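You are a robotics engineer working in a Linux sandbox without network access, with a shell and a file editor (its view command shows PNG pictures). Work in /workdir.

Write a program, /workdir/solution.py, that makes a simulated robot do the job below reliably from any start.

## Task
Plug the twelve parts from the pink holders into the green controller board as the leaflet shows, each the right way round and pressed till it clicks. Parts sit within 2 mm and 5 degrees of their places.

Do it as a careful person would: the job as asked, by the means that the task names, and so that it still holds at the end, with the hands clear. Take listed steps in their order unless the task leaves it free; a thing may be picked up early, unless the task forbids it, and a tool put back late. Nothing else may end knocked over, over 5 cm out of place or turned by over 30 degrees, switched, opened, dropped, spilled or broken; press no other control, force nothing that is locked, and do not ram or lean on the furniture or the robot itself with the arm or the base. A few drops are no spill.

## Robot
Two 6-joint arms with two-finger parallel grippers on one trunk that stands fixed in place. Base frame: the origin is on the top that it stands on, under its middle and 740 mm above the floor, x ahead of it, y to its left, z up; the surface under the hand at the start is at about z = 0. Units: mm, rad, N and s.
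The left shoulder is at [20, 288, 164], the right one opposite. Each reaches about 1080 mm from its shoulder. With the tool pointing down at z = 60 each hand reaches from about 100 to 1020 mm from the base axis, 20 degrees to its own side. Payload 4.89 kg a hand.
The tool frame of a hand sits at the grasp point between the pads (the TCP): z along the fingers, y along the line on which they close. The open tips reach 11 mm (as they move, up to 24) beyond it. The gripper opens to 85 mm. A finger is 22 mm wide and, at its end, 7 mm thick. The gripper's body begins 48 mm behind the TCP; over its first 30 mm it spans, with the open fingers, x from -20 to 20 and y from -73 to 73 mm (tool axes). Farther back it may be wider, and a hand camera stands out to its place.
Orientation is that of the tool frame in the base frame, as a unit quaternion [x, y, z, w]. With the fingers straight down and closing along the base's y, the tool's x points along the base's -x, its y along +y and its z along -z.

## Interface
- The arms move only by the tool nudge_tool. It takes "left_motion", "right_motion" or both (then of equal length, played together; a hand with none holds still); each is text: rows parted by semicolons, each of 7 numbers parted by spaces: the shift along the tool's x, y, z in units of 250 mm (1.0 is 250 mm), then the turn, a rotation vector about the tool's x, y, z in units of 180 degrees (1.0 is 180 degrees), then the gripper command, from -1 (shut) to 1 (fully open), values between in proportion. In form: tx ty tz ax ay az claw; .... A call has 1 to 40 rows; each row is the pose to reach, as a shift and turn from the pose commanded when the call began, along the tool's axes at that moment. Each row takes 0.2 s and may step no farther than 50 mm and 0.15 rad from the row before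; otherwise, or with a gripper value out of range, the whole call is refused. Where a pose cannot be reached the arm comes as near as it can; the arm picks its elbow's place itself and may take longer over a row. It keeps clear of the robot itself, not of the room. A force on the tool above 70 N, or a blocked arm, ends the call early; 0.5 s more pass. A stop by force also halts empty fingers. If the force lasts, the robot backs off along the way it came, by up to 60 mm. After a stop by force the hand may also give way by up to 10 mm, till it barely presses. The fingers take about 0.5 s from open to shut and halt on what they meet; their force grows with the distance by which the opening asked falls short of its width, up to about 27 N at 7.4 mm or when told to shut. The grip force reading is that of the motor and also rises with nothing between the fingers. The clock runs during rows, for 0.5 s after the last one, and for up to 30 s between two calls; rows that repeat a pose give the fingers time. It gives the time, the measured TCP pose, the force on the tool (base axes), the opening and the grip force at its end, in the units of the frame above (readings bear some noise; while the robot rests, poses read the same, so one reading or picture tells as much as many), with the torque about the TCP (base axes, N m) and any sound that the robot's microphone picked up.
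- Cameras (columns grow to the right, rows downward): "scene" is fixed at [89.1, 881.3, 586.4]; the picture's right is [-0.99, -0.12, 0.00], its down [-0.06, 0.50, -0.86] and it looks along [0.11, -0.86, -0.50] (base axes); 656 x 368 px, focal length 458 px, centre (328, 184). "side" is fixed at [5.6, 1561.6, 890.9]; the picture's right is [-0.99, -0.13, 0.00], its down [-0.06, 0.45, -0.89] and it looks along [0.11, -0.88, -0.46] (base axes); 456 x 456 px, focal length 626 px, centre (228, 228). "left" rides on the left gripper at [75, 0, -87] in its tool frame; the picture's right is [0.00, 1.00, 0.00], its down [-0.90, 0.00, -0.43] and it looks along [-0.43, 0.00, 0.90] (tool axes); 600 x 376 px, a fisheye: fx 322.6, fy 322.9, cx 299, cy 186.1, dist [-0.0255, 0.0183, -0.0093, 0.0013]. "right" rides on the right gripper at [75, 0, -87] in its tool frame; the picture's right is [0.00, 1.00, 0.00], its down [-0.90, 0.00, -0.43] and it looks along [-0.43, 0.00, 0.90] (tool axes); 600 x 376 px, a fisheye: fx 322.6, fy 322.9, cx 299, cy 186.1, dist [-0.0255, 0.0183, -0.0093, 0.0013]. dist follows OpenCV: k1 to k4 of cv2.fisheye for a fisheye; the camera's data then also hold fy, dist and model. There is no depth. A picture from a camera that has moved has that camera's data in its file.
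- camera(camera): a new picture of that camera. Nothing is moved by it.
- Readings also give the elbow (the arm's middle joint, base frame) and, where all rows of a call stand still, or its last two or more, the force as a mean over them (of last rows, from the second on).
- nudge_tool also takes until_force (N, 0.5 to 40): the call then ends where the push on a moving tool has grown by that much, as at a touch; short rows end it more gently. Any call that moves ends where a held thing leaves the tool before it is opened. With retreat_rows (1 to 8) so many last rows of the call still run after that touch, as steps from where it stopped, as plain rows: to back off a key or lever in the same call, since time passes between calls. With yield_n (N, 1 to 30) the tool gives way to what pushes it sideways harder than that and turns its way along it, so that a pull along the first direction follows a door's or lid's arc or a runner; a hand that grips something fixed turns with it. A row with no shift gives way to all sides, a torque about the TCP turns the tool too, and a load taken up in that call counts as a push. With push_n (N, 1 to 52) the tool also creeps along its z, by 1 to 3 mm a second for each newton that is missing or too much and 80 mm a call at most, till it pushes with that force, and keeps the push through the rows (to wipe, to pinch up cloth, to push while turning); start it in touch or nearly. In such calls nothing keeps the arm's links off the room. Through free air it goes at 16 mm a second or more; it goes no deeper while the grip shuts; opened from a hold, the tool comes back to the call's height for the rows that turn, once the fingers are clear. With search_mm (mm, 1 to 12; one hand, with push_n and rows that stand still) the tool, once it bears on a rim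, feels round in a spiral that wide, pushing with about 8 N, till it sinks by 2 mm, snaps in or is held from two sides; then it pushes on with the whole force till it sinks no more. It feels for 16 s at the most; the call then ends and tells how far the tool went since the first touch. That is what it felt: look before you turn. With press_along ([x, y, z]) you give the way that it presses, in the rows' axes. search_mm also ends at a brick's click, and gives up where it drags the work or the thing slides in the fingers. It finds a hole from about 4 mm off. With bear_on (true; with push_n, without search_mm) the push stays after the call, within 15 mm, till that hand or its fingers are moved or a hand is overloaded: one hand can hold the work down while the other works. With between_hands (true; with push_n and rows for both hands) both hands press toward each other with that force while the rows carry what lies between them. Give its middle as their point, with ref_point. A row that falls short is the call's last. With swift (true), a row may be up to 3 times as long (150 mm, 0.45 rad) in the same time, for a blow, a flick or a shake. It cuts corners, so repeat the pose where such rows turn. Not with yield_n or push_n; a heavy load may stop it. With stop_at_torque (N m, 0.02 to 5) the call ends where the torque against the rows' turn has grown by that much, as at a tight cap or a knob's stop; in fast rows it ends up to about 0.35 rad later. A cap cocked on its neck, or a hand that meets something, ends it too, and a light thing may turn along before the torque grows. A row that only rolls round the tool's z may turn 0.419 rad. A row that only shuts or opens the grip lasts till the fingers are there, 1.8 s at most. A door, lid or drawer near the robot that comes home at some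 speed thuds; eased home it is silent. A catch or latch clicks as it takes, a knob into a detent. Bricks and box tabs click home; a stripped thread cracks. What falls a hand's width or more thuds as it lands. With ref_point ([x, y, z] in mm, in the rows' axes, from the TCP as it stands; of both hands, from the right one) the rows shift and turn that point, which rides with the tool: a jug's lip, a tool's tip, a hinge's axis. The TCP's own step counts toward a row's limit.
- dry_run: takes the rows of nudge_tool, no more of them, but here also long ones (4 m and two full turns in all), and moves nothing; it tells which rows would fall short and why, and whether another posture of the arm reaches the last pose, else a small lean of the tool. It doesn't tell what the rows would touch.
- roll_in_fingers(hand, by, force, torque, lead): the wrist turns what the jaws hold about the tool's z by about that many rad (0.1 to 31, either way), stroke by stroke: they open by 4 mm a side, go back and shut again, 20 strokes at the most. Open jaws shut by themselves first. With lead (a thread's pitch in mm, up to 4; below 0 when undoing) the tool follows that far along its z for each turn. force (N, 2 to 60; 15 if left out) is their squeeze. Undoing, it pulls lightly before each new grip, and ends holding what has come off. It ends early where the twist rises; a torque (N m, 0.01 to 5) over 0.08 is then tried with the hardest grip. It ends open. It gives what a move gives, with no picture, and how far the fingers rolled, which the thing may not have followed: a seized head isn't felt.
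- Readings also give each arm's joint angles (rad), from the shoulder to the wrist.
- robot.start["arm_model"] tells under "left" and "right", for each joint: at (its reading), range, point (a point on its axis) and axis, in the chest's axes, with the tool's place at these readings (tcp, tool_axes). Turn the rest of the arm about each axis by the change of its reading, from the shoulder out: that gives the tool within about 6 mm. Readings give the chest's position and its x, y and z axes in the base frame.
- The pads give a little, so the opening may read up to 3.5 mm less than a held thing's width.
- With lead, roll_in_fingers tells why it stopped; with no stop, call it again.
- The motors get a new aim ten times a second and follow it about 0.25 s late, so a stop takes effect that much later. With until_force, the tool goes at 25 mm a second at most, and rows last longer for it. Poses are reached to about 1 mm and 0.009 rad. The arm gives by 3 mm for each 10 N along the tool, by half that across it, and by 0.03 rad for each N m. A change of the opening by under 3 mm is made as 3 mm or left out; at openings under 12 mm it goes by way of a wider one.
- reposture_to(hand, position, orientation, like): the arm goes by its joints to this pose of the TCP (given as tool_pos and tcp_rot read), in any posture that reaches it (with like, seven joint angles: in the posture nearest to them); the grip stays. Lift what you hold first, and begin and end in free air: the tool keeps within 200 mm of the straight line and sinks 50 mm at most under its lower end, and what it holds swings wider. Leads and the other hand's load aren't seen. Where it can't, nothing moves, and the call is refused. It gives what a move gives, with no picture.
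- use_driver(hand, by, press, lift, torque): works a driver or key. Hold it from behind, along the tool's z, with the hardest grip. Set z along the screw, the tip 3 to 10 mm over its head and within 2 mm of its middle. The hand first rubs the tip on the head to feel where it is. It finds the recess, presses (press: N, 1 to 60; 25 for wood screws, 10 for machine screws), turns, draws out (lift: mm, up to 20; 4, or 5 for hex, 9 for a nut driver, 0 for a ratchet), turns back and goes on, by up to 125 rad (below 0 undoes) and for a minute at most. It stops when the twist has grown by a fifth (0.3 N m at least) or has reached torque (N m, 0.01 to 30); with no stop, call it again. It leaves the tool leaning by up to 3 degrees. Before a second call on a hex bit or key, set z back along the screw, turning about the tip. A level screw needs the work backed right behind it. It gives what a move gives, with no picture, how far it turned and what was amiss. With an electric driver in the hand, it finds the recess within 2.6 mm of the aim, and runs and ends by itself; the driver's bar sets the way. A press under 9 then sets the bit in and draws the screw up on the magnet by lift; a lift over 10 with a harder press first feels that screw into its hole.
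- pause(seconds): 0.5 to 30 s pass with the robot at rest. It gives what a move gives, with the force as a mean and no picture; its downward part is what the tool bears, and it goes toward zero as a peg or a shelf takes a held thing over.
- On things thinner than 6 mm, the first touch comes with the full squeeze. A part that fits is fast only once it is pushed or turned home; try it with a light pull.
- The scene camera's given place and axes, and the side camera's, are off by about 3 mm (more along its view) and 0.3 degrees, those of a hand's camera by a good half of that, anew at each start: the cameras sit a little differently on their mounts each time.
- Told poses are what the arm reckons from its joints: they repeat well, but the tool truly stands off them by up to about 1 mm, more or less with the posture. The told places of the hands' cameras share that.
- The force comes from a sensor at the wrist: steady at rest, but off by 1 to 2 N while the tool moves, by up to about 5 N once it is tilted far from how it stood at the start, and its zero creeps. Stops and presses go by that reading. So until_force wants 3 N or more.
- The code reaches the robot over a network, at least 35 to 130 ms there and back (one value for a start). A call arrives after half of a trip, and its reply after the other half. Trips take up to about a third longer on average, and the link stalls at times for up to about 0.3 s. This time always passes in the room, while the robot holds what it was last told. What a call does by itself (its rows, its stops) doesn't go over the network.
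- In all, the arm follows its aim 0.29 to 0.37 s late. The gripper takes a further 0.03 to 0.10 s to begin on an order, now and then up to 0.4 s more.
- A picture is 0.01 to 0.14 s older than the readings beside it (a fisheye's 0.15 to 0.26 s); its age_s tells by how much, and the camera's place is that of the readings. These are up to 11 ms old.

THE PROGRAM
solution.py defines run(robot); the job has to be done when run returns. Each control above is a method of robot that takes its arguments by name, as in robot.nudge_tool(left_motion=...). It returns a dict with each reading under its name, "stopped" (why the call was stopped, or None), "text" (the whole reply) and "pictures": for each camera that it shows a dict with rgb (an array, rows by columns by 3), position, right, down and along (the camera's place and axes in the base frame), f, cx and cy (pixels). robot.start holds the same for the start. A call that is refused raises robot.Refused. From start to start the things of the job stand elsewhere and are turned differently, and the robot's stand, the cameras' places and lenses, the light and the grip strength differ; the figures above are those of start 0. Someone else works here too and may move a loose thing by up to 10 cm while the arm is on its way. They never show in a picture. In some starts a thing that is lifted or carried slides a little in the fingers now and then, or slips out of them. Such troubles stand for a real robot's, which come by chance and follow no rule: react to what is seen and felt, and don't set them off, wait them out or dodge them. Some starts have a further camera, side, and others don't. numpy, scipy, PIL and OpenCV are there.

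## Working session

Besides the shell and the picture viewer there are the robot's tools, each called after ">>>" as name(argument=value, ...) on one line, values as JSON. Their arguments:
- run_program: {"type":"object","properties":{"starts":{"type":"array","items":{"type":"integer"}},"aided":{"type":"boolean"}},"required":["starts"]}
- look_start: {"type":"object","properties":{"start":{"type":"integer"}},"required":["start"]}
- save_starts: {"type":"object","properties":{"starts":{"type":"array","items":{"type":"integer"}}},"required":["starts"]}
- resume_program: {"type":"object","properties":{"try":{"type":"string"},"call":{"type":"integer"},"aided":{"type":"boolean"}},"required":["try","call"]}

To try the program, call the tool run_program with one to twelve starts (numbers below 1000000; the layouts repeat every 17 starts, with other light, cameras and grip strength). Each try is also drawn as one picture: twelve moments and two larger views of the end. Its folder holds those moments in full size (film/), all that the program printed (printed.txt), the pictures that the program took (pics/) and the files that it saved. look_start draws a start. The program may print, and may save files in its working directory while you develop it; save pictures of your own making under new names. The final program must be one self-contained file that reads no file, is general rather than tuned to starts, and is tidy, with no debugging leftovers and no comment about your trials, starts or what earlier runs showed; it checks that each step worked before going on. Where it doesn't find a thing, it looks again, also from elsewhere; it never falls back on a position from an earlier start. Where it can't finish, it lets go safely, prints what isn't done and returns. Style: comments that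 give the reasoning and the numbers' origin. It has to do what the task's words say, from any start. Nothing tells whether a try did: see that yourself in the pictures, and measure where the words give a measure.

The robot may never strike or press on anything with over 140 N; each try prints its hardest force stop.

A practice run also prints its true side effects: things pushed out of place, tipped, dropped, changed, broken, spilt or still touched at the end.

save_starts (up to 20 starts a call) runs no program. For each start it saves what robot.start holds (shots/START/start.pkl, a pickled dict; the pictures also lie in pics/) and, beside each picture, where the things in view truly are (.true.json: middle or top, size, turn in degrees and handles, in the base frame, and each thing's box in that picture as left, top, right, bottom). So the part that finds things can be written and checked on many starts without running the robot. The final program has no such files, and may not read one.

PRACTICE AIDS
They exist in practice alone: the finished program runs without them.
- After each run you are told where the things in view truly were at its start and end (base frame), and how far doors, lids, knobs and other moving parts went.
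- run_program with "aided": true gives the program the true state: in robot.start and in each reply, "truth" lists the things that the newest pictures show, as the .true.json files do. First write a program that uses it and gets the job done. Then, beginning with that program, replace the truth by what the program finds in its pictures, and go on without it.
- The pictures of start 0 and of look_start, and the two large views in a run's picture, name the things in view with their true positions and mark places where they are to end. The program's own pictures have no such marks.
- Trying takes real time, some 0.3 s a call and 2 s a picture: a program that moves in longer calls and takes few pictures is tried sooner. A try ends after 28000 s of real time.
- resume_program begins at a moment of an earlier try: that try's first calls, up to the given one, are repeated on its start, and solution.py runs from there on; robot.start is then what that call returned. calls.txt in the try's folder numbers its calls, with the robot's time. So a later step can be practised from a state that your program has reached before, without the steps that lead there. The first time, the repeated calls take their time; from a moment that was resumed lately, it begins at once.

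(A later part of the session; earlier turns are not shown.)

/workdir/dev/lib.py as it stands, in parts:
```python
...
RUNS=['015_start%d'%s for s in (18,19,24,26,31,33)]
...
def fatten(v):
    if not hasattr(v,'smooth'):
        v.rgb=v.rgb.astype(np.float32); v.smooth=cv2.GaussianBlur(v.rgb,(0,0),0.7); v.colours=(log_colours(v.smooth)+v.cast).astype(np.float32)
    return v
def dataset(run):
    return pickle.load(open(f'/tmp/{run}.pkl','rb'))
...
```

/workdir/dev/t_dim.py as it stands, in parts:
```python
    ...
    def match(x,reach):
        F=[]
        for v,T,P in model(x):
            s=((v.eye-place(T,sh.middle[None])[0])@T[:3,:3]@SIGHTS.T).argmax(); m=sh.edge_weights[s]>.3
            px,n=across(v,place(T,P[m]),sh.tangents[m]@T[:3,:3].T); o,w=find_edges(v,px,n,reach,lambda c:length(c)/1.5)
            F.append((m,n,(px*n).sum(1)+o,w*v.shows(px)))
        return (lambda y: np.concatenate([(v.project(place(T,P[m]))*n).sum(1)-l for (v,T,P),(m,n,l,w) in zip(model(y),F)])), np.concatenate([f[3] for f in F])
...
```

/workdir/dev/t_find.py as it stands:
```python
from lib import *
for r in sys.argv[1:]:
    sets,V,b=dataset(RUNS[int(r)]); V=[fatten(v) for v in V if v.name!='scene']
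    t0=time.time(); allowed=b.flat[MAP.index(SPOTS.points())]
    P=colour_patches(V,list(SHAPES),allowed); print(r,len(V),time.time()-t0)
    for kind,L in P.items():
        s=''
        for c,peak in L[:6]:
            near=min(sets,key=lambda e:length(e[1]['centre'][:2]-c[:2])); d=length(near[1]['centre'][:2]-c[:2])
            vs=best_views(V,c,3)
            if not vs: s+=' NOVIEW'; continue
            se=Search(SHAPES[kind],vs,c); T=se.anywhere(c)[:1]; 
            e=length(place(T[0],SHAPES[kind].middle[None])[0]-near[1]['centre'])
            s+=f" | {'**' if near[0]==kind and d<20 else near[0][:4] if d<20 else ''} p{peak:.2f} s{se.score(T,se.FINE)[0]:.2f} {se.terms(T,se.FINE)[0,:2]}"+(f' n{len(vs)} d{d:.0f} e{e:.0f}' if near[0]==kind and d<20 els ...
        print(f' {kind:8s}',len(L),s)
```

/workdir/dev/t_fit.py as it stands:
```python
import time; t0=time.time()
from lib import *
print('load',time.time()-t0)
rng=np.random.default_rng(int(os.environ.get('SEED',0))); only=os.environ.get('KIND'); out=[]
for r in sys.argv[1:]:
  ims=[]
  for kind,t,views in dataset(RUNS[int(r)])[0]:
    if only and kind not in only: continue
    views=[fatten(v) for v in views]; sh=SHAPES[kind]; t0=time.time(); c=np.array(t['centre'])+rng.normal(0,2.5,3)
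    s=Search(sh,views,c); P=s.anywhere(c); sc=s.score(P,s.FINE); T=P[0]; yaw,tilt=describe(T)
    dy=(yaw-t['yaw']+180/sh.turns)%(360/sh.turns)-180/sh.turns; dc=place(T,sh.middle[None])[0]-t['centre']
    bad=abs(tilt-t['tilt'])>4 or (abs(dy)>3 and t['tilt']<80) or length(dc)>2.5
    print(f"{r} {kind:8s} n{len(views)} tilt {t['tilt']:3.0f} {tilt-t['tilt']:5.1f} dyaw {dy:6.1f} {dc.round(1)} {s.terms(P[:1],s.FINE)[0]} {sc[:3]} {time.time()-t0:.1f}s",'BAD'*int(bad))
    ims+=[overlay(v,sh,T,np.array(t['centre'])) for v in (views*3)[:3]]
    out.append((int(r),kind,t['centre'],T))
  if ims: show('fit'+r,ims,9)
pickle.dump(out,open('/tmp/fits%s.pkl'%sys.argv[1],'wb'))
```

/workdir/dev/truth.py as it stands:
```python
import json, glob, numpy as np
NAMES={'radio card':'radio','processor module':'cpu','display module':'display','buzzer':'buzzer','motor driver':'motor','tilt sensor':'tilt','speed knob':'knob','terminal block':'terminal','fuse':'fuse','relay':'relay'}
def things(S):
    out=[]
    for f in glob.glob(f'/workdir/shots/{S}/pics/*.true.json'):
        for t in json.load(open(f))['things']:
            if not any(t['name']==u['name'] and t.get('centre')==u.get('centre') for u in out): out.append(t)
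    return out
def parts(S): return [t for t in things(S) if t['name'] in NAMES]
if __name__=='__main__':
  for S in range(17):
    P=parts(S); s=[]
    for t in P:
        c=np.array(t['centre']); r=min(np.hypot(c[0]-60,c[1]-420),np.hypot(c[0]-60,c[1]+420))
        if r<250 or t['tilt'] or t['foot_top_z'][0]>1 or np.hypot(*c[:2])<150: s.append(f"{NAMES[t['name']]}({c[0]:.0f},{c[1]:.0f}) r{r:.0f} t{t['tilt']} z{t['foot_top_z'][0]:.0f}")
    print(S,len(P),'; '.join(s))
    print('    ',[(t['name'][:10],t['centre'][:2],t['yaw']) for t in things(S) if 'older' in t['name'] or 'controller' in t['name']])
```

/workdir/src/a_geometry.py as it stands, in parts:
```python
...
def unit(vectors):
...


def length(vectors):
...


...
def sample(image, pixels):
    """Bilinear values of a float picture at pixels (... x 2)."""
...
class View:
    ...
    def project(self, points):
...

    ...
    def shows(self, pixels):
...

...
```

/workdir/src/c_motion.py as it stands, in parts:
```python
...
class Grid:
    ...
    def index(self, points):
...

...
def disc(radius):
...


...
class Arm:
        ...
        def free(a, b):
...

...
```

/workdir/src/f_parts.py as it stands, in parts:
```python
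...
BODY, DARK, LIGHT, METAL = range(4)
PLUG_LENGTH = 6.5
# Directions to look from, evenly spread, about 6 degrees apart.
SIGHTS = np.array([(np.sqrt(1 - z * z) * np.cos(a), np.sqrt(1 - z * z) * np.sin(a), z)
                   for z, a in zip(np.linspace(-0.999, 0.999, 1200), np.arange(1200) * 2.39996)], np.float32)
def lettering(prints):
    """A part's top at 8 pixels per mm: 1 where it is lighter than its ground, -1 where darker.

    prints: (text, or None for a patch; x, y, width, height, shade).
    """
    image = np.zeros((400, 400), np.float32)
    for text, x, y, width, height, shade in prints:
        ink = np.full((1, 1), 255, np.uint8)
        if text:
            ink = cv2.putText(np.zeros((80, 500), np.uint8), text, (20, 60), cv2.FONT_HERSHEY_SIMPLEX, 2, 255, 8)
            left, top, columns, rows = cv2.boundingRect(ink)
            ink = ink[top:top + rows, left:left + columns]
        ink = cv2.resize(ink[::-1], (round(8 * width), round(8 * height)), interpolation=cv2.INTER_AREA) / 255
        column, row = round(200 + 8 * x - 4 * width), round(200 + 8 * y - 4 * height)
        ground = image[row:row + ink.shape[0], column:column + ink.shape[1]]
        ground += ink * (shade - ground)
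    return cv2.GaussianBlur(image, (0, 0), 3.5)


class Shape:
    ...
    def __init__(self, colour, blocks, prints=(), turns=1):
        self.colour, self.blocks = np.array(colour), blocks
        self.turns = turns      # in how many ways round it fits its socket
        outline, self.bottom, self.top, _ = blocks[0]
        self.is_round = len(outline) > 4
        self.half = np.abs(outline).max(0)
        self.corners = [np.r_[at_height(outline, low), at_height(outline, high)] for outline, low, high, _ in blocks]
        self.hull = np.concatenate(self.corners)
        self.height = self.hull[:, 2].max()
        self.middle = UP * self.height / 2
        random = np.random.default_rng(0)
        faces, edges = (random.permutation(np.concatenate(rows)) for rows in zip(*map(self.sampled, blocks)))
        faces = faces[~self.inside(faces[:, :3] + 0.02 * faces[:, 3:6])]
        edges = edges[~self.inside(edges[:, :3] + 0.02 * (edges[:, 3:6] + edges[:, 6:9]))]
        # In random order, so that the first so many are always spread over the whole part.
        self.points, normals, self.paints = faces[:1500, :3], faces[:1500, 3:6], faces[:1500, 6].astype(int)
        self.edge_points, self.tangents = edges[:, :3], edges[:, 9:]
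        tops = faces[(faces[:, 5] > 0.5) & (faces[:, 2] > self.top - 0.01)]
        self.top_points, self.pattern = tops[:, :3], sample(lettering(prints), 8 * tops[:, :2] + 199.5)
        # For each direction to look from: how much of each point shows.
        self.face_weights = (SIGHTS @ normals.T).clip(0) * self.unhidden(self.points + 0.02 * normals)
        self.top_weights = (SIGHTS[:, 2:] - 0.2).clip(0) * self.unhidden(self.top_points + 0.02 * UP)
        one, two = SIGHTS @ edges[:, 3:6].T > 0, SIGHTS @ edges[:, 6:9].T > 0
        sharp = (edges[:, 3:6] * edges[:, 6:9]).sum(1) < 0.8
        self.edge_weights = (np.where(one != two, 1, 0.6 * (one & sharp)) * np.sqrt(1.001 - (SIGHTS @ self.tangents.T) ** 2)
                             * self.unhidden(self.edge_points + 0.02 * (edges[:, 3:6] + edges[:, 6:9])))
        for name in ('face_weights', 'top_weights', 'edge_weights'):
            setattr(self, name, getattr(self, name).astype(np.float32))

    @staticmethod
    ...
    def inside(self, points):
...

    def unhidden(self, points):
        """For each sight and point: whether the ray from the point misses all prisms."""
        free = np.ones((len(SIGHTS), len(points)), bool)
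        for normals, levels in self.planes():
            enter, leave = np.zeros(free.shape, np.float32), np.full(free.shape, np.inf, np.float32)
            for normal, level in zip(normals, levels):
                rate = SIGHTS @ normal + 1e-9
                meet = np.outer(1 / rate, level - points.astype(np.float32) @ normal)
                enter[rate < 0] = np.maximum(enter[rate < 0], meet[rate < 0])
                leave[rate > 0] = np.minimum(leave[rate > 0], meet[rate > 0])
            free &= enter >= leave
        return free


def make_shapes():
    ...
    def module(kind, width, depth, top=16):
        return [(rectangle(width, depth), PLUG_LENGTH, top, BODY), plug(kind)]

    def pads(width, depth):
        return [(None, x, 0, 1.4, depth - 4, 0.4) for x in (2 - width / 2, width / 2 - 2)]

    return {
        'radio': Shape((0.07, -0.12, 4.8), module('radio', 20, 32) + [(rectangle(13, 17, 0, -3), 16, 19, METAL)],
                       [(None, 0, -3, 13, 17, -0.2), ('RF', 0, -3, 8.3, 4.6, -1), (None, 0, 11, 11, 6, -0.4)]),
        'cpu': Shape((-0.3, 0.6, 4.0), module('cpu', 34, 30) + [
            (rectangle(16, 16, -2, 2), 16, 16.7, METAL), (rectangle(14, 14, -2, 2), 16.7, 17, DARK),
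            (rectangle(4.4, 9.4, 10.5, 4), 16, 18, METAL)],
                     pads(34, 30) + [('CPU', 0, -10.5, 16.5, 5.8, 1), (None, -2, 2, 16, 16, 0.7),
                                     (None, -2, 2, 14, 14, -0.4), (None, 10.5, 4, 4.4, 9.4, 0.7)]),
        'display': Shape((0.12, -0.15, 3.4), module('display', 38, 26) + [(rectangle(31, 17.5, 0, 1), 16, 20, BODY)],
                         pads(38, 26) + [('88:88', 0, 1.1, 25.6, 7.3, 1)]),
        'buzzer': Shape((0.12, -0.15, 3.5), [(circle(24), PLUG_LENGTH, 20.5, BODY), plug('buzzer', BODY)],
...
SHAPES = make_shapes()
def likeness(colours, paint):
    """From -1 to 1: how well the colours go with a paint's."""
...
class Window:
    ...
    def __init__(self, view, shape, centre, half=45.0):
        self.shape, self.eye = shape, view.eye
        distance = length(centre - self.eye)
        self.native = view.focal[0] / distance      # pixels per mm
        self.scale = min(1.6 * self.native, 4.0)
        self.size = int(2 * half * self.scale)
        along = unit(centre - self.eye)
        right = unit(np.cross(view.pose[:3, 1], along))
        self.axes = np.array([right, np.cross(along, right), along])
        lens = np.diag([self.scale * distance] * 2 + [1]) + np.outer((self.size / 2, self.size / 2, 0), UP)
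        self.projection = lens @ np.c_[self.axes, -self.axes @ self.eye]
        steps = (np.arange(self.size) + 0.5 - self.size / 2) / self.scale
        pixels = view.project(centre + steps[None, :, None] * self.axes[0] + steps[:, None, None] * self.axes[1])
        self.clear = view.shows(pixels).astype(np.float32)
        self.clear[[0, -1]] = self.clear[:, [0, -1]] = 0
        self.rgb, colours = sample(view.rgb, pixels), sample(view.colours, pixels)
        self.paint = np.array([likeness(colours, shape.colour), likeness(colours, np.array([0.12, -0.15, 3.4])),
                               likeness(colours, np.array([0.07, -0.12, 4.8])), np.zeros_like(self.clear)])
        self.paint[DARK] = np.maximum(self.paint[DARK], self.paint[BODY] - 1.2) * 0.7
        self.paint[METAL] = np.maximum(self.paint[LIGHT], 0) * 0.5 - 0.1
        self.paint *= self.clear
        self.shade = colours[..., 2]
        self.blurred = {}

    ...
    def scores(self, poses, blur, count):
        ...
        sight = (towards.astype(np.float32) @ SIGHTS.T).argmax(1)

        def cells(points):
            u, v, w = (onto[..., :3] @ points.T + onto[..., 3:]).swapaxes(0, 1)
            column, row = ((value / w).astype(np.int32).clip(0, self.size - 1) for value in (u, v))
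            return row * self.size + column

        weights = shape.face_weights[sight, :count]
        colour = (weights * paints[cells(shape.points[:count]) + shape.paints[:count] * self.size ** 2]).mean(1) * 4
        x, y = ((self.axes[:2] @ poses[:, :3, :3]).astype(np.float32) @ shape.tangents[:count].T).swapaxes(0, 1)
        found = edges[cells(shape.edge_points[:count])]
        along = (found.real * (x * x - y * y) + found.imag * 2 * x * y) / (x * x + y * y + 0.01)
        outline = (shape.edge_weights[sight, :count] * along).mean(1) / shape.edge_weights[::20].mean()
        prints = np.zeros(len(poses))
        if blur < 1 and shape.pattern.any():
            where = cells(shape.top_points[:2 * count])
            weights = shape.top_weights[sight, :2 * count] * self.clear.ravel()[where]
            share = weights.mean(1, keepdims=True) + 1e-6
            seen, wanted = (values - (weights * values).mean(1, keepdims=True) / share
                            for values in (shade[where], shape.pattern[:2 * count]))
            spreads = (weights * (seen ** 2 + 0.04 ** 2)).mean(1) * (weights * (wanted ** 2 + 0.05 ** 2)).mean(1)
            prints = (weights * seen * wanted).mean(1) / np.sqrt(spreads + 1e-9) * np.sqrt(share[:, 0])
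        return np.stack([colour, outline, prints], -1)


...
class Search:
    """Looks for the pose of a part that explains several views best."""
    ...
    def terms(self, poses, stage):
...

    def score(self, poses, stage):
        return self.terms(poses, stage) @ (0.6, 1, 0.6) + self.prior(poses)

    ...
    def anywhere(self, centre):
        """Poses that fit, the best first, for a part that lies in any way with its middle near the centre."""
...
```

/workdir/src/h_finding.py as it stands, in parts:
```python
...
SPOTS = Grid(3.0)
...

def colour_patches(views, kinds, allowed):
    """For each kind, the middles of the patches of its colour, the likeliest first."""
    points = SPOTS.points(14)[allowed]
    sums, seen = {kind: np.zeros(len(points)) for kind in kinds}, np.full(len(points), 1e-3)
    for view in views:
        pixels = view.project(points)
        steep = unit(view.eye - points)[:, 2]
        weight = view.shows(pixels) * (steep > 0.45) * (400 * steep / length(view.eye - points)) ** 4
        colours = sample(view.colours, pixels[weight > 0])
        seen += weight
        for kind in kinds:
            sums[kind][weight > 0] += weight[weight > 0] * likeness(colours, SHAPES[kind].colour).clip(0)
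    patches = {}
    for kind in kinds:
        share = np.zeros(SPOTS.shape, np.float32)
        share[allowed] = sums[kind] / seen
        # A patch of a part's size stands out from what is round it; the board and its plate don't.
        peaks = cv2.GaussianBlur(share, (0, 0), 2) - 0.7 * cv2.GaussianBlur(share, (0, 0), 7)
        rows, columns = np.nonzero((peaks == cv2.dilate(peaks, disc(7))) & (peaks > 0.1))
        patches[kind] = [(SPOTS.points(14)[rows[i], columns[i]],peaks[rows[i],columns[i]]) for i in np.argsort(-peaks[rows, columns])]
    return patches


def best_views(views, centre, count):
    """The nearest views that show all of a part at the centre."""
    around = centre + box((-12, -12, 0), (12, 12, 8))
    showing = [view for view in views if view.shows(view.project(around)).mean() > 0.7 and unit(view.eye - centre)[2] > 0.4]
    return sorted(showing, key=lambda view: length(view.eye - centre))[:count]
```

View /workdir/v/a.png

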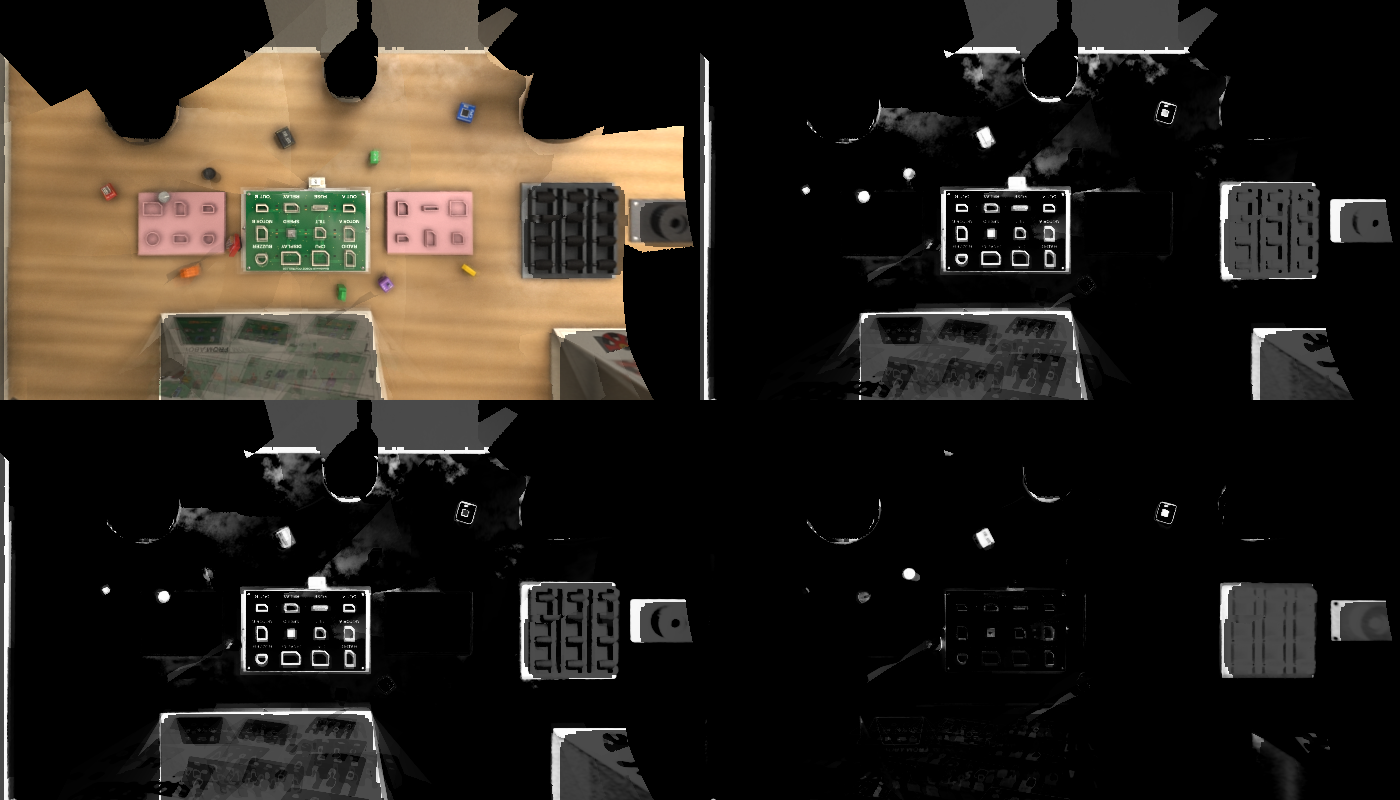

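```bash
cd /workdir; python - <<'E'
s=open('src/h_finding.py').read()
a=s.index("def colour_patches"); b=s.index("def best_views")
s=s[:a]+'''def colour_patches(views, kinds, allowed):
    """For each kind, the middles of the patches of its colour, the likeliest first."""
    points = SPOTS.points(14)
    # What no picture shows counts as of every colour, so that the rim of the unseen doesn't stand out.
    shares, seen = np.full((len(kinds),) + SPOTS.shape, 0.01), np.full(SPOTS.shape, 0.01)
    for view in views:
        steep = unit(view.eye - points)[..., 2]
        near = steep > 0.45
        pixels = view.project(points[near])
        weight = view.shows(pixels) * (400 * steep[near] / length(view.eye - points[near])) ** 4
        colours = sample(view.colours, pixels)
        seen[near] += weight
        for share, kind in zip(shares, kinds):
            share[near] += weight * likeness(colours, SHAPES[kind].colour).clip(0)
    patches = {}
    for share, kind in zip(shares / seen, kinds):
        # A patch of a part's size stands out from what is round it; the board and its plate don't.
        peaks = cv2.GaussianBlur(share, (0, 0), 2) - 0.8 * cv2.GaussianBlur(share, (0, 0), 7)
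        found = (peaks == cv2.dilate(peaks, disc(7))) & (peaks > 0.12) & allowed & (seen > 0.05)
        patches[kind] = list(zip(points[found][np.argsort(-peaks[found])],-np.sort(-peaks[found])))
    return patches


'''+s[b:]
open('src/h_finding.py','w').write(s)
s=open('src/f_parts.py').read()
s=s.replace("""        for name in ('face_weights', 'top_weights', 'edge_weights'):
            setattr(self, name, getattr(self, name).astype(np.float32))
""","""        self.edge_weights = (self.edge_weights / self.edge_weights.mean()).astype(np.float32)
""")
s=s.replace("faces[:1500, :3], faces[:1500, 3:6], faces[:1500, 6]","faces[:600, :3], faces[:600, 3:6], faces[:600, 6]")
s=s.replace("edges = edges[~self.inside(edges[:, :3] + 0.02 * (edges[:, 3:6] + edges[:, 6:9]))]","edges = edges[~self.inside(edges[:, :3] + 0.02 * (edges[:, 3:6] + edges[:, 6:9]))][:600]")
s=s.replace("(faces[:, 2] > self.top - 0.01)]","(faces[:, 2] > self.top - 0.01)][:1200]")
s=s.replace(".mean(1) / shape.edge_weights[::20].mean()",".mean(1)")
open('src/f_parts.py','w').write(s)
E
cd dev; sed -i 's/L\[:6\]/L[:4]/' t_find.py; sed -i 's/edge_weights\[s\]>.3/edge_weights[s]>.5/' t_dim.py; export OMP_NUM_THREADS=1 OPENBLAS_NUM_THREADS=1; /usr/bin/time -v python t_find.py 0 1 2 > /tmp/a.txt 2>/tmp/e.txt & python t_find.py 3 4 5 > /tmp/b.txt; wait; cat /tmp/a.txt /tmp/b.txt | cut -c1-230; grep -E "Maxim|rror" /tmp/e.txt
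```

```text
3 17 1.4575228691101074
 radio    56  | knob p0.67 s0.51 [0.49 0.2 ] | disp p0.59 s0.61 [0.34 0.27] |  p0.59 s0.80 [0.76 0.35] | ** p0.57 s0.82 [0.67 0.4 ] n3 d6 e2
 cpu      1  | ** p0.29 s1.08 [0.26 0.55] n3 d12 e2
 display  12  | buzz p0.69 s0.20 [-0.05  0.23] | ** p0.58 s1.05 [0.48 0.49] n3 d2 e2 | cpu p0.49 s0.34 [-0.09  0.29] | radi p0.38 s0.15 [-0.3   0.19]
 buzzer   13  | ** p0.71 s1.03 [0.63 0.47] n3 d1 e2 | disp p0.63 s0.87 [0.78 0.29] | cpu p0.51 s0.45 [0.14 0.25] | radi p0.41 s0.28 [0.14 0.1 ]
 tilt     2  | ** p0.49 s1.01 [0.21 0.53] n3 d3 e2 |  p0.16 s-0.02 [-0.4   0.18]
 knob     55  | disp p0.72 s1.04 [0.96 0.29] | buzz p0.67 s1.03 [0.57 0.52] | ** p0.67 s1.45 [0.96 0.58] n3 d1 e1 | radi p0.60 s0.81 [0.92 0.15]
 motor    2  | ** p0.36 s0.61 [0.27 0.27] n3 d10 e1 | ** p0.25 s0.82 [0.07 0.47] n3 d13 e2
 fuse     1  | ** p0.48 s0.69 [0.46 0.41] n3 d3 e2
 relay    1  | ** p0.73 s1.26 [0.77 0.57] n1 d5 e4
 terminal 30  | ** p0.54 s1.04 [0.48 0.51] n3 d2 e1 | ** p0.53 s0.98 [0.53 0.47] n3 d1 e1 |  p0.45 s0.81 [0.66 0.28] |  p0.43 s0.62 [0.65 0.23]
4 17 1.5432453155517578
 radio    50  | knob p0.70 s0.42 [0.35 0.16] | ** p0.65 s1.03 [0.69 0.54] n3 d2 e1 | disp p0.64 s0.68 [0.53 0.26] |  p0.54 s0.25 [-0.    0.14]
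 cpu      1  | ** p0.38 s1.12 [0.35 0.58] n3 d13 e1
 display  10  | buzz p0.70 s0.19 [0.16 0.11] | ** p0.65 s1.02 [0.53 0.44] n3 d5 e3 NOVIEW |  p0.50 s0.80 [0.65 0.25]
 buzzer   12  | ** p0.71 s0.94 [0.56 0.61] n3 d4 e2 | disp p0.68 s0.87 [0.9 0.2] NOVIEW |  p0.50 s0.79 [0.89 0.1 ]
 tilt     1  | ** p0.40 s0.80 [0.09 0.47] n3 d7 e2
 knob     49  | ** p0.70 s1.37 [0.8  0.57] n3 d3 e3 | disp p0.70 s0.94 [0.9  0.26] | radi p0.66 s1.13 [0.98 0.54] | buzz p0.60 s0.83 [0.26 0.58]
 motor    2  | ** p0.48 s0.77 [0.47 0.42] n3 d6 e2 | ** p0.40 s0.95 [0.37 0.37] n3 d9 e2
 fuse     1  | ** p0.43 s0.55 [0.25 0.4 ] n3 d1 e5
 relay    1  | ** p0.52 s0.84 [0.55 0.44] n3 d9 e1
 terminal 17  | ** p0.62 s0.83 [0.45 0.56] n3 d2 e1 | ** p0.53 s1.03 [0.39 0.49] n3 d2 e1 |  p0.48 s0.76 [0.79 0.21] |  p0.45 s0.69 [0.58 0.32]
5 17 1.4667034149169922
 radio    50  | ** p0.65 s0.94 [0.71 0.48] n3 d1 e1 | knob p0.64 s0.63 [0.47 0.19] | buzz p0.57 s0.48 [0.08 0.25] |  p0.55 s0.24 [-0.07  0.2 ]
 cpu      1  | ** p0.41 s1.27 [0.5  0.57] n3 d11 e3
 display  6  | buzz p0.64 s0.23 [0.16 0.16] | cpu p0.51 s0.22 [-0.1   0.28] | ** p0.50 s1.15 [0.45 0.57] n3 d4 e1 | knob p0.39 s0.22 [-0.09  0.2 ]
 buzzer   11  | ** p0.66 s0.71 [0.6  0.35] n3 d1 e2 | disp p0.54 s0.80 [0.79 0.25] | cpu p0.52 s0.40 [0.14 0.32] |  p0.48 s0.77 [0.85 0.12]
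 tilt     1  | ** p0.39 s1.04 [0.37 0.53] n3 d3 e2
 knob     50  | buzz p0.68 s0.90 [0.69 0.29] | ** p0.65 s1.32 [1.12 0.65] n3 d1 e1 | radi p0.65 s0.99 [1.03 0.37] | disp p0.60 s0.95 [0.91 0.24]
 motor    2  | ** p0.37 s0.95 [0.3  0.44] n3 d3 e2 | ** p0.31 s0.89 [0.21 0.44] n3 d8 e1
 fuse     1  | ** p0.35 s0.66 [0.36 0.45] n3 d6 e2
 relay    1  | ** p0.65 s0.92 [0.47 0.41] n3 d1 e2
 terminal 20  | ** p0.59 s0.99 [0.47 0.53] n3 d1 e1 | ** p0.56 s1.05 [0.47 0.52] n3 d7 e1 |  p0.48 s0.75 [0.74 0.21] |  p0.46 s0.53 [0.44 0.25]
```

```bash
cd /workdir; cat > dev/t_conf.py <<'E'
from lib import *
G=('radio','knob','buzzer','display')
for r in sys.argv[1:]:
  sets,V,b=dataset(RUNS[int(r)]); V=[fatten(v) for v in V if v.name!='scene']
  for kind,t,views in sets:
    if kind not in G: continue
    c=np.array(t['centre'])+1.5
    for vs in ([fatten(v) for v in views],best_views(V,c,3)):
        s=''
        for k in G:
            se=Search(SHAPES[k],vs,c); T=se.anywhere(c)[:1]; s+=f" | {'*' if k==kind else ' '}{k[:4]} {se.terms(T,se.FINE)[0]}"
        print(r,f"{kind:7s} {t['tilt']:3.0f}",s)
E
cd dev; export OMP_NUM_THREADS=1 OPENBLAS_NUM_THREADS=1; python t_conf.py 0 1 2 > /tmp/a.txt & python t_conf.py 3 4 5 > /tmp/b.txt; wait; cat /tmp/a.txt /tmp/b.txt
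```

```text
0 knob      0  |  radi [0.26 0.12 0.09] | *knob [0.87 0.44 0.4 ] |  buzz [0.4  0.37 0.  ] |  disp [-0.21  0.1   0.15]
0 knob      0  |  radi [0.3  0.16 0.12] | *knob [0.92 0.63 0.4 ] |  buzz [0.31 0.31 0.13] |  disp [-0.11  0.15  0.13]
0 display  18  |  radi [0.37 0.16 0.  ] |  knob [0.21 0.27 0.  ] |  buzz [0.82 0.18 0.24] | *disp [0.68 0.41 0.41]
0 display  18  |  radi [0.58 0.23 0.  ] |  knob [0.71 0.15 0.27] |  buzz [0.94 0.14 0.27] | *disp [0.7  0.46 0.51]
0 buzzer   91  |  radi [0.03 0.13 0.09] |  knob [0.45 0.25 0.17] | *buzz [0.79 0.46 0.  ] |  disp [0.1  0.16 0.05]
0 buzzer   91  |  radi [0.15 0.2  0.1 ] |  knob [0.51 0.41 0.25] | *buzz [0.67 0.44 0.  ] |  disp [0.12 0.12 0.04]
0 radio    12  | *radi [ 0.74  0.52 -0.09] |  knob [1.01 0.35 0.03] |  buzz [-0.27  0.21  0.  ] |  disp [-0.35  0.31  0.19]
0 radio    12  | *radi [ 0.76  0.58 -0.13] |  knob [ 1.13  0.38 -0.01] |  buzz [-0.13  0.19  0.  ] |  disp [-0.46  0.31  0.16]
1 display   0  |  radi [0.19 0.23 0.17] |  knob [0.53 0.22 0.17] |  buzz [0.88 0.2  0.17] | *disp [0.71 0.51 0.54]
1 display   0  |  radi [0.43 0.33 0.  ] |  knob [0.94 0.23 0.3 ] |  buzz [0.98 0.2  0.2 ] | *disp [0.62 0.43 0.45]
1 buzzer   91  |  radi [-0.03  0.21  0.  ] |  knob [0.57 0.25 0.06] | *buzz [0.78 0.39 0.  ] |  disp [0.04 0.14 0.  ]
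1 buzzer   91  |  radi [-0.14  0.26  0.36] |  knob [0.48 0.46 0.06] | *buzz [0.77 0.49 0.  ] |  disp [ 0.06  0.22 -0.02]
1 knob      0  |  radi [0.26 0.08 0.12] | *knob [0.88 0.46 0.51] |  buzz [0.27 0.34 0.  ] |  disp [-0.13  0.09  0.06]
1 knob      0  |  radi [0.42 0.19 0.06] | *knob [0.9  0.59 0.5 ] |  buzz [0.2  0.47 0.  ] |  disp [-0.2   0.16  0.14]
1 radio    90  | *radi [0.69 0.35 0.06] |  knob [0.67 0.16 0.2 ] |  buzz [0.12 0.14 0.17] |  disp [-0.23  0.21  0.28]
1 radio    90  | *radi [0.77 0.37 0.  ] |  knob [0.81 0.19 0.2 ] |  buzz [0.37 0.2  0.13] |  disp [-0.22  0.24  0.23]
2 display  63  |  radi [0.45 0.24 0.  ] |  knob [0.77 0.23 0.  ] |  buzz [0.85 0.17 0.09] | *disp [0.55 0.45 0.24]
2 display  63  |  radi [0.48 0.32 0.  ] |  knob [0.89 0.22 0.17] |  buzz [0.84 0.2  0.  ] | *disp [0.57 0.47 0.  ]
2 buzzer   91  |  radi [-0.08  0.23  0.11] |  knob [0.36 0.32 0.18] | *buzz [0.66 0.42 0.12] |  disp [0.03 0.14 0.  ]
2 buzzer   91  |  radi [0.01 0.29 0.  ] |  knob [0.43 0.42 0.19] | *buzz [0.6  0.51 0.  ] |  disp [ 0.11  0.15 -0.  ]
2 knob      0  |  radi [0.29 0.12 0.07] | *knob [0.9  0.49 0.48] |  buzz [0.45 0.36 0.  ] |  disp [-0.08  0.09  0.04]
2 knob      0  |  radi [0.3  0.15 0.2 ] | *knob [0.89 0.61 0.48] |  buzz [0.35 0.43 0.  ] |  disp [-0.24  0.15  0.16]
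2 radio     0  | *radi [0.75 0.59 0.26] |  knob [0.99 0.39 0.  ] |  buzz [-0.07  0.27  0.  ] |  disp [-0.45  0.39  0.11]
2 radio     0  | *radi [ 0.78  0.5  -0.26] |  knob [1.1  0.32 0.15] |  buzz [-0.44  0.29  0.01] |  disp [-0.72  0.44  0.2 ]
3 display   0  |  radi [0.12 0.3  0.  ] |  knob [0.25 0.24 0.1 ] |  buzz [0.88 0.15 0.17] | *disp [0.64 0.55 0.48]
3 display   0  |  radi [0.32 0.3  0.21] |  knob [0.98 0.29 0.29] |  buzz [0.78 0.3  0.18] | *disp [0.48 0.49 0.46]
3 knob      0  |  radi [0.6  0.09 0.1 ] | *knob [0.94 0.54 0.48] |  buzz [0.27 0.38 0.  ] |  disp [-0.18  0.15  0.14]
3 knob      0  |  radi [0.52 0.13 0.16] | *knob [0.96 0.62 0.49] |  buzz [0.2  0.48 0.  ] |  disp [-0.32  0.2   0.22]
3 buzzer    0  |  radi [0.22 0.14 0.1 ] |  knob [0.61 0.42 0.37] | *buzz [0.83 0.53 0.55] |  disp [0.08 0.16 0.  ]
3 buzzer    0  |  radi [0.29 0.23 0.12] |  knob [0.56 0.52 0.27] | *buzz [0.66 0.45 0.32] |  disp [-0.05  0.23  0.  ]
3 radio    52  | *radi [0.72 0.59 0.18] |  knob [0.97 0.19 0.1 ] |  buzz [-0.03  0.09  0.17] |  disp [-0.29  0.27  0.22]
3 radio    52  | *radi [0.67 0.41 0.03] |  knob [0.94 0.13 0.2 ] |  buzz [0.12 0.12 0.16] |  disp [-0.29  0.22  0.22]
4 knob      0  |  radi [0.33 0.13 0.1 ] | *knob [0.79 0.4  0.59] |  buzz [0.37 0.25 0.2 ] |  disp [-0.24  0.1   0.16]
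4 knob      0  |  radi [0.34 0.16 0.12] | *knob [0.79 0.47 0.45] |  buzz [0.15 0.38 0.15] |  disp [-0.32  0.16  0.2 ]
4 buzzer  180  |  radi [-0.04  0.12  0.19] |  knob [0.36 0.36 0.14] | *buzz [0.58 0.55 0.  ] |  disp [-0.11  0.14  0.  ]
4 buzzer  180  |  radi [-0.26  0.22  0.24] |  knob [0.27 0.56 0.17] | *buzz [0.55 0.61 0.  ] |  disp [ 0.17  0.12 -0.02]
4 display   0  |  radi [0.32 0.26 0.1 ] |  knob [0.39 0.27 0.08] |  buzz [0.84 0.15 0.11] | *disp [0.57 0.46 0.47]
4 display   0  |  radi [0.54 0.28 0.16] |  knob [0.98 0.23 0.21] |  buzz [0.9 0.2 0.2] | *disp [0.51 0.46 0.43]
4 radio     0  | *radi [0.65 0.64 0.06] |  knob [0.96 0.33 0.09] |  buzz [-0.16  0.24  0.  ] |  disp [-0.4   0.35  0.17]
4 radio     0  | *radi [0.69 0.52 0.14] |  knob [0.98 0.54 0.  ] |  buzz [-0.28  0.32  0.  ] |  disp [-0.51  0.4   0.23]
5 buzzer   91  |  radi [-0.15  0.18  0.33] |  knob [0.62 0.33 0.18] | *buzz [0.68 0.3  0.13] |  disp [ 0.01  0.19 -0.03]
5 buzzer   91  |  radi [0.08 0.23 0.3 ] |  knob [0.69 0.29 0.33] | *buzz [0.54 0.42 0.  ] |  disp [ 0.11  0.16 -0.  ]
5 knob     90  |  radi [0.3  0.26 0.  ] | *knob [0.99 0.59 0.  ] |  buzz [0.32 0.37 0.  ] |  disp [-0.24  0.12  0.16]
5 knob     90  |  radi [0.52 0.19 0.23] | *knob [1.14 0.64 0.  ] |  buzz [0.52 0.34 0.19] |  disp [-0.08  0.21  0.11]
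5 radio     0  | *radi [0.75 0.59 0.36] |  knob [0.89 0.25 0.07] |  buzz [-0.35  0.22  0.  ] |  disp [-0.57  0.35  0.1 ]
5 radio     0  | *radi [0.73 0.47 0.05] |  knob [0.98 0.35 0.06] |  buzz [-0.67  0.34  0.  ] |  disp [-0.69  0.35  0.16]
5 display   0  |  radi [0.28 0.23 0.18] |  knob [0.69 0.17 0.18] |  buzz [0.91 0.16 0.11] | *disp [0.65 0.56 0.54]
5 display   0  |  radi [0.34 0.27 0.25] |  knob [0.91 0.24 0.27] |  buzz [0.79 0.25 0.13] | *disp [0.45 0.57 0.51]
```

```bash
cd /workdir; python - <<'E'
s=open('src/f_parts.py').read()
s=s.replace("    return cv2.GaussianBlur(image, (0, 0), 3.5)\n","    return cv2.GaussianBlur(image, (0, 0), 3.5) - cv2.GaussianBlur(image, (0, 0), 8 * SHADE_BLUR)\n")
s=s.replace("PLUG_LENGTH = 6.5\n","PLUG_LENGTH = 6.5\nSHADE_BLUR = 2.0      # changes of brightness that are slower than this (mm) are shade or glare, not print\n")
s=s.replace("[(None, 0, -3, 13, 17, -0.2), ('RF', 0, -3, 8.3, 4.6, -1), (None, 0, 11, 11, 6, -0.4)]","[('RF', 0, -3, 8.3, 4.6, -1)] + [(None, x, 11, 0.8, 6, -0.6) for x in (-3.5, -1.4, 0.7, 2.8, 4.9)]")
s=s.replace("""        self.edge_weights = (self.edge_weights / self.edge_weights.mean()).astype(np.float32)
""","""        self.edge_weights = (self.edge_weights / self.edge_weights.mean()).astype(np.float32)
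        # Points that are seen just beside the part.
        self.halo = (self.edge_points + 1.7 * (edges[:, 3:6] + edges[:, 6:9]))[:250]
        self.halo_weights = self.unhidden(self.halo, -np.inf)
""")
s=s.replace("def unhidden(self, points):","def unhidden(self, points, start=0.0):").replace("np.zeros(free.shape, np.float32), np.full","np.full(free.shape, start, np.float32), np.full")
s=s.replace("""        self.shade = colours[..., 2]
""","""        self.shade = colours[..., 2] - cv2.GaussianBlur(colours[..., 2], (0, 0), SHADE_BLUR * self.scale)
""")
s=s.replace("""        x, y = ((self.axes""","""        weights = shape.halo_weights[sight, :count]
        halo = (weights * paints[cells(shape.halo[:count])].clip(0)).sum(1) / (weights.sum(1) + 1)
        x, y = ((self.axes""")
s=s.replace("np.stack([colour, outline, prints], -1)","np.stack([colour, halo, outline, prints], -1)").replace("@ (0.6, 1, 0.6)","@ (0.5, -0.3, 1, 0.6)")
open('src/f_parts.py','w').write(s)
E
cd dev; export OMP_NUM_THREADS=1 OPENBLAS_NUM_THREADS=1; python t_fit.py 0 1 2 > /tmp/a.txt & python t_fit.py 3 4 5 > /tmp/b.txt; wait; cat /tmp/a.txt /tmp/b.txt | sort -k2,2 | cut -c1-140
```

```text
load 1.5421924591064453
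load 1.6610722541809082
0 buzzer   n3 tilt  91   0.2 dyaw    0.4 [ 0.4 -2.   0. ] [0.8  0.11 0.46 0.  ] [0.83 0.8  0.78] 1.0s 
1 buzzer   n3 tilt  91   0.8 dyaw    5.4 [ 0.4 -0.1 -0.9] [0.77 0.06 0.39 0.  ] [0.76 0.76 0.74] 1.2s 
2 buzzer   n3 tilt  91  -1.0 dyaw   -1.7 [ 1.   2.  -0.6] [0.65 0.03 0.42 0.12] [0.8  0.72 0.71] 1.0s 
3 buzzer   n3 tilt   0   1.7 dyaw    1.4 [1.4 1.  0.9] [0.83 0.07 0.53 0.48] [1.21 1.01 1.  ] 0.9s 
4 buzzer   n3 tilt 180  -1.4 dyaw    3.5 [1.2 1.3 0.5] [0.58 0.03 0.58 0.  ] [0.86 0.78 0.77] 1.0s 
5 buzzer   n3 tilt  91 -88.5 dyaw  -43.1 [ 0.5 -0.4 -4.2] [0.64 0.06 0.3  0.11] [0.64 0.63 0.63] 1.0s BAD
0 cpu      n3 tilt   0   1.0 dyaw   -0.1 [0.8 0.7 1.6] [0.42 0.06 0.71 0.51] [1.21 0.62 0.57] 1.0s 
1 cpu      n2 tilt   0   0.4 dyaw    0.2 [ 0.3 -0.7  1.4] [0.38 0.01 0.81 0.55] [1.33 0.72 0.51] 0.9s 
2 cpu      n3 tilt   0   0.6 dyaw    0.1 [1.  1.4 0.8] [0.51 0.04 0.69 0.51] [1.24 0.62 0.54] 1.1s 
3 cpu      n3 tilt   0   0.5 dyaw   -0.1 [ 0.7 -0.4  2.3] [0.51 0.05 0.62 0.46] [1.14 0.65 0.62] 1.1s 
4 cpu      n3 tilt   0   1.1 dyaw   -0.1 [0.6 0.2 1.7] [0.53 0.08 0.58 0.45] [1.08 0.58 0.51] 1.2s 
5 cpu      n3 tilt  28   0.5 dyaw    0.2 [ 0.6 -0.2  1.8] [0.57 0.05 0.7  0.47] [1.25 0.69 0.54] 1.1s 
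0 display  n3 tilt  18   0.4 dyaw    0.2 [ 0.6 -1.5  0.5] [0.68 0.18 0.39 0.39] [0.92 0.74 0.63] 1.1s 
1 display  n3 tilt   0   0.7 dyaw   -0.2 [ 0.7 -0.4  0. ] [0.71 0.09 0.5  0.49] [1.12 0.89 0.62] 1.2s 
2 display  n3 tilt  63   0.5 dyaw   -0.0 [ 1.4  1.7 -0.2] [0.54 0.1  0.47 0.13] [0.79 0.73 0.62] 1.2s 
3 display  n3 tilt   0   1.3 dyaw    0.1 [-0.3  1.6  0.2] [0.64 0.04 0.54 0.46] [1.12 0.89 0.58] 1.0s 
4 display  n3 tilt   0   1.2 dyaw    0.0 [1.4 0.1 0.4] [0.57 0.03 0.47 0.4 ] [0.98 0.79 0.6 ] 1.1s 
5 display  n3 tilt   0   0.8 dyaw    0.0 [0.8 0.6 0.6] [0.64 0.05 0.56 0.49] [1.15 0.98 0.59] 1.2s 
0 fuse     n3 tilt   0   2.2 dyaw   -1.8 [0.6 0.8 0.7] [0.64 0.02 0.43 0.  ] [0.75 0.72 0.67] 0.9s 
1 fuse     n3 tilt   0   2.3 dyaw    1.2 [-0.4 -0.5 -0.2] [0.69 0.08 0.45 0.  ] [0.77 0.76 0.73] 0.9s 
2 fuse     n3 tilt   0   1.2 dyaw   -1.1 [ 1.3  0.4 -1.1] [0.54 0.02 0.5  0.  ] [0.77 0.73 0.69] 0.8s 
3 fuse     n3 tilt   0   1.4 dyaw   -0.9 [0.5 0.5 1.6] [0.36 0.01 0.52 0.  ] [0.7  0.67 0.63] 0.9s 
4 fuse     n3 tilt   0   0.5 dyaw    0.1 [0.2 0.1 0.2] [0.35 0.04 0.42 0.  ] [0.59 0.57 0.54] 0.8s 
5 fuse     n3 tilt   0   0.6 dyaw   -0.5 [ 1.4 -0.1  0.4] [0.37 0.03 0.5  0.  ] [0.68 0.64 0.62] 0.7s 
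0 knob     n3 tilt   0   1.7 dyaw   -0.2 [-0.4 -1.7  0.8] [0.87 0.06 0.42 0.37] [1.06 0.87 0.87] 1.0s 
1 knob     n3 tilt   0   1.1 dyaw    3.2 [-0.8 -0.3 -0.5] [0.9  0.07 0.48 0.37] [1.13 0.92 0.91] 1.1s BAD
2 knob     n3 tilt   0   1.9 dyaw   -1.8 [ 0.5  0.8 -1.1] [0.9  0.13 0.48 0.35] [1.11 0.93 0.93] 1.0s 
3 knob     n3 tilt   0   1.9 dyaw   -0.8 [0.3 0.3 0.5] [0.94 0.26 0.53 0.38] [1.15 0.95 0.94] 0.9s 
4 knob     n3 tilt   0   2.1 dyaw    1.3 [ 0.9 -1.  -0. ] [0.8  0.05 0.4  0.51] [1.09 0.8  0.79] 1.1s 
5 knob     n3 tilt  90  -1.9 dyaw  177.7 [1.9 0.1 0.5] [0.99 0.05 0.6  0.  ] [1.08 1.07 1.03] 1.1s 
0 motor    n3 tilt   0   0.4 dyaw    0.3 [ 0.6 -1.4  1.1] [0.36 0.03 0.42 0.33] [0.79 0.53 0.42] 1.1s 
0 motor    n3 tilt  63  -1.0 dyaw   -1.9 [0.4 0.1 0.6] [0.53 0.04 0.41 0.21] [0.78 0.59 0.46] 1.1s 
1 motor    n3 tilt   0   1.4 dyaw   -0.8 [-0.1 -0.8  0.9] [0.41 0.04 0.48 0.31] [0.85 0.65 0.44] 1.3s 
1 motor    n3 tilt   0   2.1 dyaw    0.4 [-0.4 -1.6  0.2] [0.41 0.05 0.45 0.3 ] [0.82 0.54 0.48] 1.2s 
2 motor    n2 tilt   0   0.2 dyaw    0.9 [0.5 0.  0.5] [0.18 0.02 0.48 0.3 ] [0.74 0.51 0.47] 0.7s 
2 motor    n3 tilt   0   0.5 dyaw    0.2 [0.6 0.8 0.1] [0.3  0.03 0.45 0.34] [0.79 0.51 0.42] 1.2s 
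3 motor    n3 tilt   0   1.1 dyaw    0.4 [0.9 0.7 0.9] [0.45 0.04 0.5  0.39] [0.95 0.64 0.5 ] 1.2s 
3 motor    n3 tilt   0   1.1 dyaw   -0.6 [-0.   0.4  0.6] [0.39 0.09 0.53 0.35] [0.91 0.64 0.56] 1.1s 
4 motor    n3 tilt   0   2.2 dyaw   -0.4 [ 1.  -0.4 -0.1] [0.37 0.06 0.44 0.33] [0.81 0.56 0.45] 1.2s 
4 motor    n3 tilt  63   0.2 dyaw    0.5 [1.9 0.8 0.5] [0.36 0.04 0.4  0.14] [0.65 0.49 0.35] 1.0s 
5 motor    n2 tilt   0   0.1 dyaw    0.6 [ 1.1 -0.   0.6] [0.4  0.04 0.52 0.25] [0.86 0.6  0.48] 0.8s 
5 motor    n3 tilt   0   0.1 dyaw    0.1 [ 1.9 -0.7  0.7] [0.33 0.02 0.43 0.3 ] [0.77 0.54 0.44] 1.1s 
0 radio    n3 tilt  12  -0.5 dyaw    0.1 [1.3 1.  0.4] [0.74 0.42 0.52 0.2 ] [0.88 0.64 0.6 ] 1.3s 
1 radio    n3 tilt  90  -0.3 dyaw   66.5 [-0.6 -1.2  0.1] [0.69 0.16 0.34 0.01] [0.64 0.58 0.44] 1.3s 
2 radio    n3 tilt   0   1.1 dyaw   -0.0 [ 0.4  0.5 -0.8] [0.77 0.16 0.59 0.2 ] [1.05 0.89 0.57] 1.1s 
3 radio    n3 tilt  52   0.4 dyaw   -0.5 [0.4 1.2 1. ] [0.71 0.31 0.57 0.12] [0.91 0.76 0.62] 1.2s 
4 radio    n3 tilt   0   0.9 dyaw   -0.4 [ 0.4 -0.1  0.3] [0.65 0.26 0.63 0.17] [0.98 0.82 0.55] 1.1s 
5 radio    n3 tilt   0   0.5 dyaw    0.5 [ 1.2 -0.1  0.4] [0.75 0.24 0.59 0.18] [1.   0.84 0.66] 1.1s 
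0 relay    n1 tilt   0   7.0 dyaw   -0.2 [-1.7  0.8  3.1] [0.53 0.07 0.54 0.59] [1.13 1.13 1.06] 0.4s BAD
1 relay    n3 tilt   0   0.8 dyaw   -0.7 [-0.4 -0.1  0.1] [0.45 0.06 0.45 0.42] [0.91 0.77 0.49] 1.3s 
2 relay    n3 tilt  90  -1.0 dyaw   -0.4 [ 1.1  0.3 -1.5] [0.5  0.05 0.52 0.05] [0.78 0.76 0.51] 1.1s 
3 relay    n3 tilt   0   0.6 dyaw   -0.1 [-0.5 -0.   1.3] [0.37 0.03 0.45 0.38] [0.85 0.76 0.53] 1.1s 
4 relay    n3 tilt   0   1.8 dyaw   -1.4 [ 0.5 -0.6  0.6] [0.69 0.08 0.43 0.42] [1.   0.91 0.57] 1.2s 
5 relay    n3 tilt   0   0.8 dyaw    0.1 [1.9 0.2 1. ] [0.7  0.04 0.53 0.5 ] [1.17 1.01 0.62] 1.2s 
0 terminal n3 tilt   0   3.0 dyaw   -0.2 [ 0.1  0.9 -0.2] [0.7  0.03 0.44 0.22] [0.91 0.75 0.66] 1.1s 
0 terminal n3 tilt   0   4.0 dyaw   -1.0 [ 0.  -0.9  1.4] [0.49 0.03 0.41 0.15] [0.73 0.54 0.48] 1.0s 
1 terminal n3 tilt  90  -0.6 dyaw  -69.5 [-0.2 -0.7  0.4] [0.58 0.05 0.46 0.03] [0.75 0.64 0.49] 1.2s 
2 terminal n2 tilt   0   1.0 dyaw    0.9 [ 0.8  0.8 -1. ] [0.63 0.03 0.48 0.14] [0.88 0.72 0.61] 0.8s 
2 terminal n3 tilt   0   0.9 dyaw    0.8 [ 0.3  0.6 -1. ] [0.53 0.07 0.45 0.26] [0.84 0.69 0.58] 1.1s 
3 terminal n3 tilt   0   1.7 dyaw   -0.1 [0.5 1.4 0.5] [0.59 0.06 0.49 0.11] [0.83 0.67 0.64] 0.9s 
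3 terminal n3 tilt   0   2.3 dyaw    0.9 [1.1 1.  0.4] [0.7  0.03 0.48 0.14] [0.9  0.71 0.69] 1.2s 
4 terminal n3 tilt   0   0.1 dyaw   -0.3 [ 0.2 -0.5  0.1] [0.49 0.03 0.56 0.23] [0.93 0.67 0.54] 1.0s 
4 terminal n3 tilt 180  -1.7 dyaw   -0.6 [ 0.3 -0.1 -0.2] [0.48 0.02 0.58 0.  ] [0.82 0.73 0.59] 1.0s 
5 terminal n3 tilt   0   0.2 dyaw    1.3 [0.9 0.5 0.4] [0.63 0.04 0.43 0.15] [0.82 0.65 0.57] 1.1s 
5 terminal n3 tilt   0   1.8 dyaw    0.0 [ 1.7 -0.4 -0. ] [0.66 0.05 0.55 0.12] [0.93 0.8  0.69] 1.1s 
0 tilt     n3 tilt   0   2.2 dyaw    0.9 [0.7 0.2 1.1] [0.41 0.07 0.47 0.33] [0.85 0.7  0.63] 1.1s 
1 tilt     n1 tilt   0   0.3 dyaw    0.7 [-1.9 -2.8 -1.6] [0.6  0.09 0.65 0.52] [1.23 1.22 1.  ] 0.4s BAD
2 tilt     n3 tilt   0   1.3 dyaw    0.2 [ 0.9 -0.  -0.1] [0.38 0.05 0.55 0.44] [0.98 0.78 0.69] 1.2s 
3 tilt     n3 tilt   0   1.6 dyaw    0.2 [0.8 0.9 1.6] [0.52 0.05 0.6  0.48] [1.14 0.86 0.77] 1.0s 
4 tilt     n3 tilt   0   0.1 dyaw   -0.3 [ 1.2 -0.4  1.1] [0.31 0.03 0.58 0.45] [1.   0.75 0.66] 1.1s 
5 tilt     n3 tilt   0   1.1 dyaw   -0.1 [ 1.2 -0.2  1. ] [0.49 0.03 0.66 0.47] [1.18 0.93 0.86] 1.1s 
```

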